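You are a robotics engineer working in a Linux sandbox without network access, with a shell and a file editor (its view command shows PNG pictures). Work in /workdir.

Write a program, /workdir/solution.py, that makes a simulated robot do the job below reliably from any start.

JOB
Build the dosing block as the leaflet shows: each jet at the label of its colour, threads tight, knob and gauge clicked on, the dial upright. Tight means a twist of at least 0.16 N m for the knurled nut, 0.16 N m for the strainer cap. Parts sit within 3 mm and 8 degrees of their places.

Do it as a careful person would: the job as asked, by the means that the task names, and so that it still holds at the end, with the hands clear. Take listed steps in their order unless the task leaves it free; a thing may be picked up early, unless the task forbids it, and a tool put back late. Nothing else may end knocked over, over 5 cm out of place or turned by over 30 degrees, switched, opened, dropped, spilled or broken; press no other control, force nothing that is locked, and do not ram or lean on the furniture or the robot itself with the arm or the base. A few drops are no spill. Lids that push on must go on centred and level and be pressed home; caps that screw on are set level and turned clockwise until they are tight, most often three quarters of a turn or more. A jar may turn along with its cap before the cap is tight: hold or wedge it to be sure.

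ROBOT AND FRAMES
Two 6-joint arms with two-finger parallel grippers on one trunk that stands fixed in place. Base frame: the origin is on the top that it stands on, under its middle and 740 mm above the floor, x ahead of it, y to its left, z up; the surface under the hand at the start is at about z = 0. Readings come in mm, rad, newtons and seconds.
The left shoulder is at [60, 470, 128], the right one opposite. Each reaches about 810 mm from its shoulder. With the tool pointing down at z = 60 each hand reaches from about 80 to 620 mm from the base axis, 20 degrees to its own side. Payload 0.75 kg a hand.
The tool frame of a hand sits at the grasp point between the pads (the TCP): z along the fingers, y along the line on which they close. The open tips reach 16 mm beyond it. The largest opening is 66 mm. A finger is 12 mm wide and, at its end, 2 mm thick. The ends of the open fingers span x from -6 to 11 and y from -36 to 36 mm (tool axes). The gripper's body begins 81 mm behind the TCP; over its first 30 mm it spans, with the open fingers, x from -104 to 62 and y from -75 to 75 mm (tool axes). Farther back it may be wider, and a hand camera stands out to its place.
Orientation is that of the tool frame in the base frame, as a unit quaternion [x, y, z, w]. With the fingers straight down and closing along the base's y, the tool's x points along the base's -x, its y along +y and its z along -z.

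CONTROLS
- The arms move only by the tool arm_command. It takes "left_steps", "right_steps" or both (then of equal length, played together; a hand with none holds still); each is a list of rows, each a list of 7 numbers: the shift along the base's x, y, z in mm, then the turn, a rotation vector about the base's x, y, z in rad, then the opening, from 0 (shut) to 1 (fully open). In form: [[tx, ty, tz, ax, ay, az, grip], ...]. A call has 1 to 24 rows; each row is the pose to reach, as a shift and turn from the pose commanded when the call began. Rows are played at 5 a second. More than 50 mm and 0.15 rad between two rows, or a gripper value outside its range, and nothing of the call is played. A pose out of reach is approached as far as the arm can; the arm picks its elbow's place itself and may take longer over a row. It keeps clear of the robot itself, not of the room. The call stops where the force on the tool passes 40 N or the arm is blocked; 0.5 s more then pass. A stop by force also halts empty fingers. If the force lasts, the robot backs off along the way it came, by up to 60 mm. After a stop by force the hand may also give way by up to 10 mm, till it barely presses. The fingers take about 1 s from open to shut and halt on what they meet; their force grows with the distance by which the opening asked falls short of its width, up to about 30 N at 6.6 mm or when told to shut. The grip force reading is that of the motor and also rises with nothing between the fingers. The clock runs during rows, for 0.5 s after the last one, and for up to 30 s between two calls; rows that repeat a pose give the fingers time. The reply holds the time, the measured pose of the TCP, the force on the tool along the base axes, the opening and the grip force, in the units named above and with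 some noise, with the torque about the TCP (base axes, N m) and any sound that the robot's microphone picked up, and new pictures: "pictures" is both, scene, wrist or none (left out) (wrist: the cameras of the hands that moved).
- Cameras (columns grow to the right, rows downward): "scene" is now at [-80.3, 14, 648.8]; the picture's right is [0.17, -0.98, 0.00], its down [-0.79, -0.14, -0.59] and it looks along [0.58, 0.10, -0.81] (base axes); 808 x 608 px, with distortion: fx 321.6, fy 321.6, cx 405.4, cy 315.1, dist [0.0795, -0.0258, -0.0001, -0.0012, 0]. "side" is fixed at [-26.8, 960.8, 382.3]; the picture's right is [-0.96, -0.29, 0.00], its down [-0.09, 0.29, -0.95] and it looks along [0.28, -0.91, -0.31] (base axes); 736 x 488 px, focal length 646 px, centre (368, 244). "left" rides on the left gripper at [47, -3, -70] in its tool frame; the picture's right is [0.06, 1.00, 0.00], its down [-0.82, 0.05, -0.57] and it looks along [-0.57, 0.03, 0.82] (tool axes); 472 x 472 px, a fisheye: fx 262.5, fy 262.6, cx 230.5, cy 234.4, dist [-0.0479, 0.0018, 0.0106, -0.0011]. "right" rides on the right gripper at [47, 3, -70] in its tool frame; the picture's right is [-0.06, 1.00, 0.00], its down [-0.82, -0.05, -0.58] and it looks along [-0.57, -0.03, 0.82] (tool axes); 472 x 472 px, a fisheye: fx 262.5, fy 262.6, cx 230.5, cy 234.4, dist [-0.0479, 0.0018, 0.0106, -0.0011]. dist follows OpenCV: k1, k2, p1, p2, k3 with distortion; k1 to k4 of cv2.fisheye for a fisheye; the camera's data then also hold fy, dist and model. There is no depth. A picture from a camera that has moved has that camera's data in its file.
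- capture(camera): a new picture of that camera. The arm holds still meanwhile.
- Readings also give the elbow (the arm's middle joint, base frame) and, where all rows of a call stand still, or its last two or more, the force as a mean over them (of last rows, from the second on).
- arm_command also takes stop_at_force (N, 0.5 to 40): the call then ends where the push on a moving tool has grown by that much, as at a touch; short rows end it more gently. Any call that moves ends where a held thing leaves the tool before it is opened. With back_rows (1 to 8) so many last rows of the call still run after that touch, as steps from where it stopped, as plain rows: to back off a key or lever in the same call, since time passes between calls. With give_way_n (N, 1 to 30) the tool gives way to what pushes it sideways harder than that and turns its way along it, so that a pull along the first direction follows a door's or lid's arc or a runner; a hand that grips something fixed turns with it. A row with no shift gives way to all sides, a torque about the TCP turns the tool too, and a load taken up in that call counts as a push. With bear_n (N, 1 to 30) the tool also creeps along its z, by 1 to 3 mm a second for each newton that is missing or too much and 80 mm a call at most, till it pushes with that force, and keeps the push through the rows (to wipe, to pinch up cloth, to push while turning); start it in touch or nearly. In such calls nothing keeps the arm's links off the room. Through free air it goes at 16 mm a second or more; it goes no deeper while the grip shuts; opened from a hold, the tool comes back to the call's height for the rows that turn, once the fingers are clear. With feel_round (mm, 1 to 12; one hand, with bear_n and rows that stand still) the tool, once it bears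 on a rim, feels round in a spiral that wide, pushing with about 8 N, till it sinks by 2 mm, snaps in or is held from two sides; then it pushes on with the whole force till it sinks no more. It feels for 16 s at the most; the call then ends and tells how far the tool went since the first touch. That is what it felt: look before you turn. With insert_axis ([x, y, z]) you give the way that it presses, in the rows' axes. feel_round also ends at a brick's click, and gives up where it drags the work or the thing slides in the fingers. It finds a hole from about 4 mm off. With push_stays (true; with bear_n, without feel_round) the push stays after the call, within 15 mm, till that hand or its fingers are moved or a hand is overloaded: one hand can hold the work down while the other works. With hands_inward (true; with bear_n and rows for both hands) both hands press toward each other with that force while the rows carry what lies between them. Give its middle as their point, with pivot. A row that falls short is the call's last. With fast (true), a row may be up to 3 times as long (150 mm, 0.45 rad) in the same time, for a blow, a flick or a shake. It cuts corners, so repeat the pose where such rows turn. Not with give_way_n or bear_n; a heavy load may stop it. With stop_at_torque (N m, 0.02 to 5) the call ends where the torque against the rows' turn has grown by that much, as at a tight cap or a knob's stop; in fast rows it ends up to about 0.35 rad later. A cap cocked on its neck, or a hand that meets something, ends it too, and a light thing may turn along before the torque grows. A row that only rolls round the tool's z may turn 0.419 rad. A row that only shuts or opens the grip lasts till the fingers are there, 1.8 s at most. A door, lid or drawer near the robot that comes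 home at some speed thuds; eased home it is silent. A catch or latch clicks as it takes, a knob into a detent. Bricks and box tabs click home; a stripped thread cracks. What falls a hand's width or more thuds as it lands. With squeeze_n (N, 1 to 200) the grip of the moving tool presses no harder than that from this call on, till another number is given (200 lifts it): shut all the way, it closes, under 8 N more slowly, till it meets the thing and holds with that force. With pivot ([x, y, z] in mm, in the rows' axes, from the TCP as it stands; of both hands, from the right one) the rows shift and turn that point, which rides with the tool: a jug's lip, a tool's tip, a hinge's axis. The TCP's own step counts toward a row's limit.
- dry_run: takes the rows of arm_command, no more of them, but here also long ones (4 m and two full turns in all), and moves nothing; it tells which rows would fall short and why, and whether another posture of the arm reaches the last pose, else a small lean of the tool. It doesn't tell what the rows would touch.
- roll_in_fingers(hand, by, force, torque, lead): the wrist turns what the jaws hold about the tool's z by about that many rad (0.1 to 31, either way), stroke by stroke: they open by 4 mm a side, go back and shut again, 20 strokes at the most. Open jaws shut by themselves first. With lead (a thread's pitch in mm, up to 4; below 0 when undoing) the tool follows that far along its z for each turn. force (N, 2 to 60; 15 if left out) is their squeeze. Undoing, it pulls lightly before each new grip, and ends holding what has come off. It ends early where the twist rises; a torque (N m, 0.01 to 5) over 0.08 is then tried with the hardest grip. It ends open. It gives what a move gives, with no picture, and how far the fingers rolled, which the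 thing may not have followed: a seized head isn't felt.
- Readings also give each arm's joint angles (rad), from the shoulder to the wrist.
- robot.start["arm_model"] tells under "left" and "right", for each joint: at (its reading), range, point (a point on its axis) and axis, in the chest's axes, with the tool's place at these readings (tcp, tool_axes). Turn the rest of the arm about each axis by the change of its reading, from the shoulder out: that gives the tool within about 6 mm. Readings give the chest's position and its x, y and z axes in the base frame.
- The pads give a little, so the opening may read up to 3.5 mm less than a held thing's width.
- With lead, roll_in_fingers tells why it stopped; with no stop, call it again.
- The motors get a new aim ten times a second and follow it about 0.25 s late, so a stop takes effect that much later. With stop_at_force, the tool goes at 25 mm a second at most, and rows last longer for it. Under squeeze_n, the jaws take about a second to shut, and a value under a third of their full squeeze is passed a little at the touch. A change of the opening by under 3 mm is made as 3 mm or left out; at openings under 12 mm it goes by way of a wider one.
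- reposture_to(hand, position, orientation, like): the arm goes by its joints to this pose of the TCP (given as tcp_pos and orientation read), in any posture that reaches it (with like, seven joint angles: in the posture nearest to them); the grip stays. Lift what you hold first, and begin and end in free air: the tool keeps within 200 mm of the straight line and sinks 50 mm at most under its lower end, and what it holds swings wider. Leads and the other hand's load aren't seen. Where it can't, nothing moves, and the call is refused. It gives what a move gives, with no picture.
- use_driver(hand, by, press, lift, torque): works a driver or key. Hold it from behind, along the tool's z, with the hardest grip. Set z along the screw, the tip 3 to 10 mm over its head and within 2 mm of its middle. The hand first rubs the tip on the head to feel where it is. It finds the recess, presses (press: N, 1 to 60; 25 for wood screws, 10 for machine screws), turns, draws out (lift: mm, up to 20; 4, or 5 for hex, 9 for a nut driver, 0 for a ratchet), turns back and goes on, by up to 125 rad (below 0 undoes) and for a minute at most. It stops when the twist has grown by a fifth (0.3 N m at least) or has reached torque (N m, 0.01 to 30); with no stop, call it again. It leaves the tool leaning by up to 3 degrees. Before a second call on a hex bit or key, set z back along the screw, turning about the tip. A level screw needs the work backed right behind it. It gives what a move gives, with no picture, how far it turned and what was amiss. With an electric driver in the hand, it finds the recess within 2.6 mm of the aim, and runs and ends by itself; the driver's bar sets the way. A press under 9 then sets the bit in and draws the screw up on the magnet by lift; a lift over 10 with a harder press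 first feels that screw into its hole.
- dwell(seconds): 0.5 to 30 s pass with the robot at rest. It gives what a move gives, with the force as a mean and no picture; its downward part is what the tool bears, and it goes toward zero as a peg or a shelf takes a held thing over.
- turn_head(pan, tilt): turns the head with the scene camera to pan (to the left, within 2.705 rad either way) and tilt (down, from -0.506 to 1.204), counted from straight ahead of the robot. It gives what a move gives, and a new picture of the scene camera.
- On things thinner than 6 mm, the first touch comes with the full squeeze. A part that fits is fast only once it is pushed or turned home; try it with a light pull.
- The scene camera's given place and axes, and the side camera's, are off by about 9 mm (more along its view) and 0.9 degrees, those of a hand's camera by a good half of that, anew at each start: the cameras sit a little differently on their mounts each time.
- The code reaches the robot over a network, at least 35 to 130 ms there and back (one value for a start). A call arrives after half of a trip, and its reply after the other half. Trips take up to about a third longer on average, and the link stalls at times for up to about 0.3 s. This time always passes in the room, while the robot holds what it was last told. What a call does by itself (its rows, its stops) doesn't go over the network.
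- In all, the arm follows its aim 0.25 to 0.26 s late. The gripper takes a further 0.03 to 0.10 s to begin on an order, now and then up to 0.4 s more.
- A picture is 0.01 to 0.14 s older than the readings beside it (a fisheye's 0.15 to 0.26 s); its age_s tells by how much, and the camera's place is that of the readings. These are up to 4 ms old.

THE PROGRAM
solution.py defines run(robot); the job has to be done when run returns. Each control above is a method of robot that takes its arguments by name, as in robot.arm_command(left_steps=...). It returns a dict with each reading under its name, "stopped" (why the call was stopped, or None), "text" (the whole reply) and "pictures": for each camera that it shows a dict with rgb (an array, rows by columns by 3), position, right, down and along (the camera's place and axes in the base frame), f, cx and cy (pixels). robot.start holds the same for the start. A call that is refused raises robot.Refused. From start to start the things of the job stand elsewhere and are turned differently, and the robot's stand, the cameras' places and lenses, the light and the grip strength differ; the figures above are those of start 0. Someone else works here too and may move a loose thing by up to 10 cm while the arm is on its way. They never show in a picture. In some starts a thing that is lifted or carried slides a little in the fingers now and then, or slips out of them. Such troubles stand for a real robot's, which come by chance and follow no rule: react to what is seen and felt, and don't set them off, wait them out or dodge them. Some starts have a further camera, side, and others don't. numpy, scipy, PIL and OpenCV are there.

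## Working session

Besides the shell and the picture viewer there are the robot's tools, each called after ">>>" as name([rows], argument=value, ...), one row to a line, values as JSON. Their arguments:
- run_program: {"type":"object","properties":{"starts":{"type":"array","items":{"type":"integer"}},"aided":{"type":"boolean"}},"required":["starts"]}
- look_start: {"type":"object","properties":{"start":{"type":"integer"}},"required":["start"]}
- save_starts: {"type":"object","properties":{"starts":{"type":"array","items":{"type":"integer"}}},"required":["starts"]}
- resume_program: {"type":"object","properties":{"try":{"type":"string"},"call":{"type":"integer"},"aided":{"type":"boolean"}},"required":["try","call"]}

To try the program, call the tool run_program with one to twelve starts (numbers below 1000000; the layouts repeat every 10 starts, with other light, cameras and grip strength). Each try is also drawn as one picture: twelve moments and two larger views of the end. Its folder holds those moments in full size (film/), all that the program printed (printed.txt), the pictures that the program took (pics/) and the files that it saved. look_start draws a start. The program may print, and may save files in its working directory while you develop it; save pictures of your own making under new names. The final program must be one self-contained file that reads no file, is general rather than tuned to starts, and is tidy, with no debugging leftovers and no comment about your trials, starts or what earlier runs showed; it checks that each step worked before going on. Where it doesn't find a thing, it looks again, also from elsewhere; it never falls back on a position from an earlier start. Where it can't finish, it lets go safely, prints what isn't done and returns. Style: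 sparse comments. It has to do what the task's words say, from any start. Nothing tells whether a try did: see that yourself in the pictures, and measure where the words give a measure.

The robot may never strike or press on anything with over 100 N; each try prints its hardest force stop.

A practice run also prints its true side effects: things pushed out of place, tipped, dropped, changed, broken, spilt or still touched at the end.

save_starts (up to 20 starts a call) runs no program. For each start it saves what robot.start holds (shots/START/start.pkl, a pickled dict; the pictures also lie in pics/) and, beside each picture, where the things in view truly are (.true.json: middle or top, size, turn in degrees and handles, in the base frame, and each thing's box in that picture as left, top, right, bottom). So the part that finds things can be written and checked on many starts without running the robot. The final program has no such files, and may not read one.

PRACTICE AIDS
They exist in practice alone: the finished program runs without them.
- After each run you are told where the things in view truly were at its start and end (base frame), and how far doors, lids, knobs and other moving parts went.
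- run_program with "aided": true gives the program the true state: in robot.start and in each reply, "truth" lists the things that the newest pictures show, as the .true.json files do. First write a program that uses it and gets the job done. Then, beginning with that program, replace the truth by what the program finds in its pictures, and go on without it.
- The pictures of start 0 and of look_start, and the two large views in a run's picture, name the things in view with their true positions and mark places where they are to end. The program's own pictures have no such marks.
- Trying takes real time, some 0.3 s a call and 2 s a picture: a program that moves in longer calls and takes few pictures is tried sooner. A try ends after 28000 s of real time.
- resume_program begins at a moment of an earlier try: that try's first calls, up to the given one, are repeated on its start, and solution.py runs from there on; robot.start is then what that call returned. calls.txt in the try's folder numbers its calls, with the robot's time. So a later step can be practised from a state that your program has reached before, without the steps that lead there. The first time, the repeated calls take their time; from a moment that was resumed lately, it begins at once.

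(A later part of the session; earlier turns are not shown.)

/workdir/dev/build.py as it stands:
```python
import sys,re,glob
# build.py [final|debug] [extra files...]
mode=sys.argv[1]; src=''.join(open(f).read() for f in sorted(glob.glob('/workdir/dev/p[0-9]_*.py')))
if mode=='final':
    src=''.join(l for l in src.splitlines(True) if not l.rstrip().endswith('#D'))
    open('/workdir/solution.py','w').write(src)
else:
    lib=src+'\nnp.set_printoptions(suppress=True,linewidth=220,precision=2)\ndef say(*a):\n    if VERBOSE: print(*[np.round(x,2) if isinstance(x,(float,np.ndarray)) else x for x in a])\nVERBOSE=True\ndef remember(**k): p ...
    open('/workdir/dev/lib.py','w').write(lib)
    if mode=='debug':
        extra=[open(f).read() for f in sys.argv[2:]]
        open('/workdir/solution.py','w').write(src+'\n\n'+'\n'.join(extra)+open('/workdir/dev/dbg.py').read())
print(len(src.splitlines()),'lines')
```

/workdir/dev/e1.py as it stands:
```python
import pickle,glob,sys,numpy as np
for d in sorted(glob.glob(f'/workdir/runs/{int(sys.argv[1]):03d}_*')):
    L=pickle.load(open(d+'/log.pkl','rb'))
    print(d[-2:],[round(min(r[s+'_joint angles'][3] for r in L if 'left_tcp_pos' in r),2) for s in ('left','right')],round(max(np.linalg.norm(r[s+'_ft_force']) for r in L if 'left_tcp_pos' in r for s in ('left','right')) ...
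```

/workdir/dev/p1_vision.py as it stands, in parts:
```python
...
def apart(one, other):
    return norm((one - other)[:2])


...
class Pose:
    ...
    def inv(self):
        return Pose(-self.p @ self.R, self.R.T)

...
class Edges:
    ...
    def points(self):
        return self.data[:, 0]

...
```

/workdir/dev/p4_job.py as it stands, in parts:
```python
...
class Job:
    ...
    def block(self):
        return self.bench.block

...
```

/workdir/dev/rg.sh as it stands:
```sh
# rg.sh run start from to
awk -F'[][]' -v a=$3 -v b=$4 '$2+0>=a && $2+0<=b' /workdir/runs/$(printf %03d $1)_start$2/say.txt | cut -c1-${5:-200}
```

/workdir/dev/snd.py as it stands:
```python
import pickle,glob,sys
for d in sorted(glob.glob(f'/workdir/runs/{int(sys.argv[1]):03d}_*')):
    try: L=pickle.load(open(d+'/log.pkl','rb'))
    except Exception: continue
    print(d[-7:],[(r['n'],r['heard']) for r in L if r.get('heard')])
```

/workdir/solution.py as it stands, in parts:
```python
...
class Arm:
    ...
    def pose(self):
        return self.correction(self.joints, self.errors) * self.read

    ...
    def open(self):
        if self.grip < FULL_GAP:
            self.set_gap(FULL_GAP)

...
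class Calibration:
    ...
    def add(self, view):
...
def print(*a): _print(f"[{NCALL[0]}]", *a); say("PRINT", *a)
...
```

>>> run_program(starts=[41,43,1031,54,57,58], aided=true)

```text
start 41: the program ran to its end; ended at 2001 s after 1436 calls; force stops 0; side effects: none; picture: runs/032_start41/film.png
truly, at the start (base frame, mm): dosing block middle [376.0, 101.0, 30.0], turned -95.0 degrees; check valve middle [405.0, 417.0, 17.0], turned -90.0 degrees; green jet middle [330.0, 293.0, 13.0], turned -90.0 degrees; hose tail middle [237.0, 403.0, 26.0], turned -178.0 degrees; check valve middle [405.0, 355.0, 17.0], turned -90.0 degrees; blue jet middle [305.0, 441.0, 13.0], turned -155.0 degrees; hose tail middle [283.0, 337.0, 26.0], turned 102.0 degrees; check valve middle [405.0, 293.0, 17.0], turned -90.0 degrees; red jet middle [282.0, 381.0, 13.0], turned 159.0 degrees; hose tail middle [225.0, 318.0, 26.0], turned 86.0 degrees; mesh strainer middle [330.0, -115.0, 24.0], turned -90.0 degrees; knurled nut middle [405.0, -107.0, 23.0], turned -90.0 degrees; knurled nut middle [405.0, -175.0, 23.0], turned -90.0 degrees; knurled nut middle [405.0, -243.0, 23.0], turned -90.0 degrees; strainer cap middle [339.0, -180.0, 26.0], turned -19.0 degrees; flow knob middle [185.0, -113.0, 11.0], turned 101.0 degrees
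truly, at the end (base frame, mm): dosing block middle [376.0, 101.0, 30.0], turned -95.0 degrees; check valve middle [412.0, 98.0, 59.0], turned -127.0 degrees; green jet middle [418.0, 172.0, 74.0], turned -6.0 degrees; hose tail middle [412.0, 98.0, 94.0], turned -169.0 degrees; check valve middle [406.0, 23.0, 59.0], turned -176.0 degrees; blue jet middle [412.0, 98.0, 74.0], turned -88.0 degrees; hose tail middle [418.0, 172.0, 94.0], turned 171.0 degrees; check valve middle [418.0, 172.0, 59.0], turned -22.0 degrees; red jet middle [406.0, 24.0, 74.0], turned 158.0 degrees; hose tail middle [406.0, 24.0, 94.0], turned 60.0 degrees; mesh strainer middle [347.0, 179.0, 58.0], turned 99.0 degrees; knurled nut middle [412.0, 98.0, 71.0], turned 5.0 degrees; knurled nut middle [406.0, 23.0, 71.0], turned -70.0 degrees; knurled nut middle [418.0, 173.0, 71.0], turned 21.0 degrees; strainer cap middle [346.0, 179.0, 64.0], turned -121.0 degrees; flow knob middle [340.0, 104.0, 49.0], turned -52.0 degrees
[106] attempt 1: the fingers missed the check valve
[368] SHIFT 7 7 -0.03
[472] SHIFT 9 18 0.04
[544] FAKE JAM 5.1
[806] SHIFT 11 18 -0.08
[843] FAKE TIGHT
[1103] FAKE TIGHT
[1243] DIAL -0.5
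[1278] attempt 1: the gauge does not sit rightly in its place
[1394] SHIFT 15 7 -0.02
[1436] calls 1436 real 1706 cpu 119 sim 2000.8

start 43: the program ran to its end; ended at 1892 s after 1363 calls; force stops 0; side effects: none; picture: runs/032_start43/film.png
truly, at the start (base frame, mm): dosing block middle [357.0, 150.0, 30.0], turned -85.0 degrees; check valve middle [405.0, 467.0, 17.0], turned -90.0 degrees; green jet middle [330.0, 343.0, 13.0], turned -90.0 degrees; hose tail middle [278.0, 457.0, 26.0], turned 103.0 degrees; check valve middle [405.0, 405.0, 17.0], turned -90.0 degrees; blue jet middle [330.0, 467.0, 13.0], turned -90.0 degrees; hose tail middle [176.0, 299.0, 22.0], turned 102.0 degrees; check valve middle [405.0, 343.0, 17.0], turned -90.0 degrees; red jet middle [327.0, 426.0, 13.0], turned -134.0 degrees; hose tail middle [287.0, 356.0, 26.0], turned 25.0 degrees; mesh strainer middle [330.0, -65.0, 24.0], turned -90.0 degrees; knurled nut middle [405.0, -57.0, 23.0], turned -90.0 degrees; knurled nut middle [405.0, -125.0, 23.0], turned -90.0 degrees; knurled nut middle [405.0, -193.0, 23.0], turned -90.0 degrees; strainer cap middle [345.0, -254.0, 22.0], turned 130.0 degrees; flow knob middle [173.0, -22.0, 11.0], turned 9.0 degrees
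truly, at the end (base frame, mm): dosing block middle [357.0, 150.0, 30.0], turned -85.0 degrees; check valve middle [387.0, 228.0, 59.0], turned -40.0 degrees; green jet middle [386.0, 228.0, 74.0], turned -11.0 degrees; hose tail middle [400.0, 79.0, 94.0], turned 62.0 degrees; check valve middle [393.0, 153.0, 59.0], turned -71.0 degrees; blue jet middle [393.0, 153.0, 74.0], turned -72.0 degrees; hose tail middle [387.0, 228.0, 94.0], turned -164.0 degrees; check valve middle [400.0, 79.0, 59.0], turned -119.0 degrees; red jet middle [400.0, 79.0, 74.0], turned -145.0 degrees; hose tail middle [392.0, 153.0, 94.0], turned 59.0 degrees; mesh strainer middle [315.0, 221.0, 58.0], turned -176.0 degrees; knurled nut middle [400.0, 79.0, 71.0], turned -85.0 degrees; knurled nut middle [393.0, 154.0, 71.0], turned -5.0 degrees; knurled nut middle [387.0, 228.0, 71.0], turned 73.0 degrees; strainer cap middle [315.0, 222.0, 64.0], turned 49.0 degrees; flow knob middle [322.0, 147.0, 49.0], turned -77.0 degrees
[144] SHIFT 2 12 -0.01
[260] SHIFT 5 90 -0.03
[350] SHIFT 7 12 -0.03
[694] FAKE JAM 10.2
[825] FAKE TIGHT
[961] SHIFT 12 18 0.05
[1073] FAKE TIGHT
[1211] DIAL -0.5
[1250] attempt 1: the gauge does not sit rightly in its place
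[1323] SHIFT 15 12 -0.01
[1363] calls 1363 real 1599 cpu 112 sim 1892.2

start 1031: the program ran to its end; ended at 2019 s after 1424 calls; force stops 0; side effects: none; picture: runs/032_start1031/film.png
truly, at the start (base frame, mm): dosing block middle [376.0, 101.0, 30.0], turned -95.0 degrees; check valve middle [405.0, 417.0, 17.0], turned -90.0 degrees; green jet middle [330.0, 293.0, 13.0], turned -90.0 degrees; hose tail middle [237.0, 403.0, 26.0], turned -178.0 degrees; check valve middle [405.0, 355.0, 17.0], turned -90.0 degrees; blue jet middle [305.0, 441.0, 13.0], turned -155.0 degrees; hose tail middle [283.0, 337.0, 26.0], turned 102.0 degrees; check valve middle [405.0, 293.0, 17.0], turned -90.0 degrees; red jet middle [282.0, 381.0, 13.0], turned 159.0 degrees; hose tail middle [225.0, 318.0, 26.0], turned 86.0 degrees; mesh strainer middle [330.0, -115.0, 24.0], turned -90.0 degrees; knurled nut middle [405.0, -107.0, 23.0], turned -90.0 degrees; knurled nut middle [405.0, -175.0, 23.0], turned -90.0 degrees; knurled nut middle [405.0, -243.0, 23.0], turned -90.0 degrees; strainer cap middle [339.0, -180.0, 26.0], turned -19.0 degrees; flow knob middle [185.0, -113.0, 11.0], turned 101.0 degrees
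truly, at the end (base frame, mm): dosing block middle [376.0, 101.0, 30.0], turned -95.0 degrees; check valve middle [412.0, 99.0, 59.0], turned -96.0 degrees; green jet middle [418.0, 173.0, 74.0], turned 9.0 degrees; hose tail middle [411.0, 99.0, 94.0], turned -171.0 degrees; check valve middle [418.0, 173.0, 59.0], turned -36.0 degrees; blue jet middle [412.0, 99.0, 74.0], turned 128.0 degrees; hose tail middle [418.0, 173.0, 94.0], turned 171.0 degrees; check valve middle [406.0, 23.0, 59.0], turned -125.0 degrees; red jet middle [405.0, 23.0, 74.0], turned 157.0 degrees; hose tail middle [405.0, 23.0, 94.0], turned 65.0 degrees; mesh strainer middle [347.0, 179.0, 58.0], turned 96.0 degrees; knurled nut middle [412.0, 98.0, 71.0], turned 18.0 degrees; knurled nut middle [406.0, 23.0, 71.0], turned -29.0 degrees; knurled nut middle [418.0, 173.0, 71.0], turned 53.0 degrees; strainer cap middle [346.0, 179.0, 64.0], turned -93.0 degrees; flow knob middle [340.0, 104.0, 49.0], turned -18.0 degrees
[184] SHIFT 3 18 -0.03
[194] attempt 1: the block has been moved
[231] attempt 1: the fingers missed the blue jet
[486] SHIFT 9 12 0.0
[532] FAKE JAM 0.0
[734] FAKE JAM 10.2
[1052] SHIFT 13 12 -0.03
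[1091] FAKE TIGHT
[1232] DIAL 0.3
[1273] attempt 1: the gauge does not sit rightly in its place
[1378] SHIFT 15 12 0.01
[1424] calls 1424 real 1745 cpu 118 sim 2019.1

start 54: the program ran to its end; ended at 1874 s after 1391 calls; force stops 0; side effects: none; picture: runs/032_start54/film.png
truly, at the start (base frame, mm): dosing block middle [281.0, 112.0, 30.0], turned -3.0 degrees; check valve middle [405.0, 417.0, 17.0], turned -90.0 degrees; green jet middle [330.0, 293.0, 13.0], turned -90.0 degrees; hose tail middle [240.0, 398.0, 26.0], turned -37.0 degrees; check valve middle [405.0, 355.0, 17.0], turned -90.0 degrees; blue jet middle [316.0, 421.0, 13.0], turned -38.0 degrees; hose tail middle [171.0, 253.0, 22.0], turned 124.0 degrees; check valve middle [405.0, 293.0, 17.0], turned -90.0 degrees; red jet middle [299.0, 330.0, 13.0], turned -50.0 degrees; hose tail middle [180.0, 347.0, 22.0], turned 78.0 degrees; mesh strainer middle [330.0, -115.0, 24.0], turned -90.0 degrees; knurled nut middle [405.0, -107.0, 23.0], turned -90.0 degrees; knurled nut middle [405.0, -175.0, 23.0], turned -90.0 degrees; knurled nut middle [405.0, -243.0, 23.0], turned -90.0 degrees; strainer cap middle [345.0, -226.0, 26.0], turned -172.0 degrees; flow knob middle [233.0, -164.0, 15.0], turned -93.0 degrees
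truly, at the end (base frame, mm): dosing block middle [282.0, 112.0, 30.0], turned -3.0 degrees; check valve middle [209.0, 152.0, 59.0], turned 87.0 degrees; green jet middle [209.0, 152.0, 74.0], turned 103.0 degrees; hose tail middle [359.0, 143.0, 94.0], turned 5.0 degrees; check valve middle [359.0, 143.0, 59.0], turned -65.0 degrees; blue jet middle [284.0, 147.0, 74.0], turned 4.0 degrees; hose tail middle [209.0, 151.0, 94.0], turned -15.0 degrees; check valve middle [284.0, 147.0, 59.0], turned 10.0 degrees; red jet middle [358.0, 143.0, 74.0], turned 6.0 degrees; hose tail middle [284.0, 147.0, 94.0], turned -120.0 degrees; mesh strainer middle [205.0, 80.0, 58.0], turned -153.0 degrees; knurled nut middle [284.0, 148.0, 71.0], turned -162.0 degrees; knurled nut middle [359.0, 143.0, 71.0], turned 19.0 degrees; knurled nut middle [209.0, 152.0, 71.0], turned -145.0 degrees; strainer cap middle [205.0, 80.0, 64.0], turned 146.0 degrees; flow knob middle [280.0, 76.0, 49.0], turned -172.0 degrees
[120] SHIFT 1 12 0.03
[694] FAKE JAM 5.1
[799] SHIFT 11 90 -0.19
[1202] SHIFT 14 40 -0.03
[1202] DIAL 0.3
[1237] attempt 1: the gauge does not sit rightly in its place
[1345] SHIFT 15 7 -0.02
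[1391] calls 1391 real 1564 cpu 116 sim 1874.5

start 57: the program ran to its end; ended at 1905 s after 1441 calls; force stops 0; side effects: none; picture: runs/032_start57/film.png
truly, at the start (base frame, mm): dosing block middle [335.0, 78.0, 30.0], turned -86.0 degrees; check valve middle [405.0, 417.0, 17.0], turned -90.0 degrees; green jet middle [330.0, 293.0, 13.0], turned -90.0 degrees; hose tail middle [322.0, 490.0, 22.0], turned 171.0 degrees; check valve middle [405.0, 355.0, 17.0], turned -90.0 degrees; blue jet middle [285.0, 484.0, 9.0], turned -1.0 degrees; hose tail middle [189.0, 317.0, 22.0], turned 14.0 degrees; check valve middle [405.0, 293.0, 17.0], turned -90.0 degrees; red jet middle [304.0, 353.0, 13.0], turned 73.0 degrees; hose tail middle [255.0, 293.0, 26.0], turned -90.0 degrees; mesh strainer middle [330.0, -115.0, 24.0], turned -90.0 degrees; knurled nut middle [405.0, -107.0, 23.0], turned -90.0 degrees; knurled nut middle [405.0, -175.0, 23.0], turned -90.0 degrees; knurled nut middle [405.0, -243.0, 23.0], turned -90.0 degrees; strainer cap middle [348.0, -169.0, 26.0], turned -170.0 degrees; flow knob middle [160.0, -157.0, 11.0], turned -144.0 degrees
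truly, at the end (base frame, mm): dosing block middle [335.0, 78.0, 30.0], turned -86.0 degrees; check valve middle [366.0, 156.0, 59.0], turned -27.0 degrees; green jet middle [366.0, 155.0, 74.0], turned 5.0 degrees; hose tail middle [366.0, 155.0, 94.0], turned -142.0 degrees; check valve middle [371.0, 81.0, 59.0], turned -70.0 degrees; blue jet middle [371.0, 81.0, 74.0], turned -96.0 degrees; hose tail middle [371.0, 81.0, 94.0], turned 50.0 degrees; check valve middle [377.0, 6.0, 59.0], turned -118.0 degrees; red jet middle [377.0, 6.0, 74.0], turned 44.0 degrees; hose tail middle [377.0, 7.0, 94.0], turned -99.0 degrees; mesh strainer middle [294.0, 150.0, 58.0], turned -176.0 degrees; knurled nut middle [371.0, 81.0, 76.0], turned -6.0 degrees; knurled nut middle [377.0, 6.0, 71.0], turned -46.0 degrees; knurled nut middle [365.0, 156.0, 71.0], turned 43.0 degrees; strainer cap middle [294.0, 151.0, 64.0], turned 99.0 degrees; flow knob middle [299.0, 76.0, 49.0], turned 100.0 degrees
[436] SHIFT 7 12 0.05
[594] FAKE TIGHT
[751] SHIFT 10 18 -0.06
[791] FAKE TIGHT
[923] FAKE JAM 10.2
[1016] SHIFT 12 18 0.03
[1131] FAKE JAM 0.0
[1247] SHIFT 14 12 0.0
[1247] DIAL -0.2
[1289] attempt 1: the gauge does not sit rightly in its place
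[1399] SHIFT 15 18 0.02
[1441] calls 1441 real 1513 cpu 120 sim 1904.5

start 58: the program ran to its end; ended at 1961 s after 1428 calls; force stops 0; side effects: none; picture: runs/032_start58/film.png
truly, at the start (base frame, mm): dosing block middle [346.0, 94.0, 30.0], turned -94.0 degrees; check valve middle [405.0, 417.0, 17.0], turned -90.0 degrees; green jet middle [330.0, 293.0, 13.0], turned -90.0 degrees; hose tail middle [226.0, 473.0, 22.0], turned 104.0 degrees; check valve middle [405.0, 355.0, 17.0], turned -90.0 degrees; blue jet middle [281.0, 494.0, 9.0], turned 56.0 degrees; hose tail middle [165.0, 293.0, 22.0], turned -27.0 degrees; check valve middle [405.0, 293.0, 17.0], turned -90.0 degrees; red jet middle [277.0, 402.0, 13.0], turned -84.0 degrees; hose tail middle [191.0, 343.0, 22.0], turned 73.0 degrees; mesh strainer middle [330.0, -115.0, 24.0], turned -90.0 degrees; knurled nut middle [405.0, -107.0, 23.0], turned -90.0 degrees; knurled nut middle [405.0, -175.0, 23.0], turned -90.0 degrees; knurled nut middle [405.0, -243.0, 23.0], turned -90.0 degrees; strainer cap middle [93.0, -224.0, 22.0], turned 78.0 degrees; flow knob middle [179.0, -109.0, 11.0], turned 154.0 degrees
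truly, at the end (base frame, mm): dosing block middle [345.0, 95.0, 30.0], turned -94.0 degrees; check valve middle [377.0, 17.0, 59.0], turned -141.0 degrees; green jet middle [386.0, 166.0, 74.0], turned -4.0 degrees; hose tail middle [381.0, 92.0, 94.0], turned 129.0 degrees; check valve middle [387.0, 167.0, 59.0], turned -34.0 degrees; blue jet middle [381.0, 92.0, 74.0], turned 37.0 degrees; hose tail middle [386.0, 167.0, 94.0], turned 74.0 degrees; check valve middle [381.0, 92.0, 59.0], turned -80.0 degrees; red jet middle [376.0, 17.0, 74.0], turned -129.0 degrees; hose tail middle [376.0, 17.0, 94.0], turned 55.0 degrees; mesh strainer middle [315.0, 172.0, 58.0], turned 99.0 degrees; knurled nut middle [376.0, 17.0, 71.0], turned -27.0 degrees; knurled nut middle [381.0, 92.0, 71.0], turned 1.0 degrees; knurled nut middle [386.0, 167.0, 71.0], turned 31.0 degrees; strainer cap middle [314.0, 172.0, 64.0], turned -47.0 degrees; flow knob middle [309.0, 97.0, 49.0], turned 90.0 degrees
[68] SHIFT 0 40 -0.15
[112] SHIFT 1 12 0.01
[478] SHIFT 9 7 -0.02
[525] FAKE TIGHT
[707] FAKE JAM 0.0
[1086] FAKE TIGHT
[1231] DIAL -0.5
[1273] attempt 1: the gauge does not sit rightly in its place
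[1385] SHIFT 15 12 -0.03
[1428] calls 1428 real 1670 cpu 112 sim 1960.6
```

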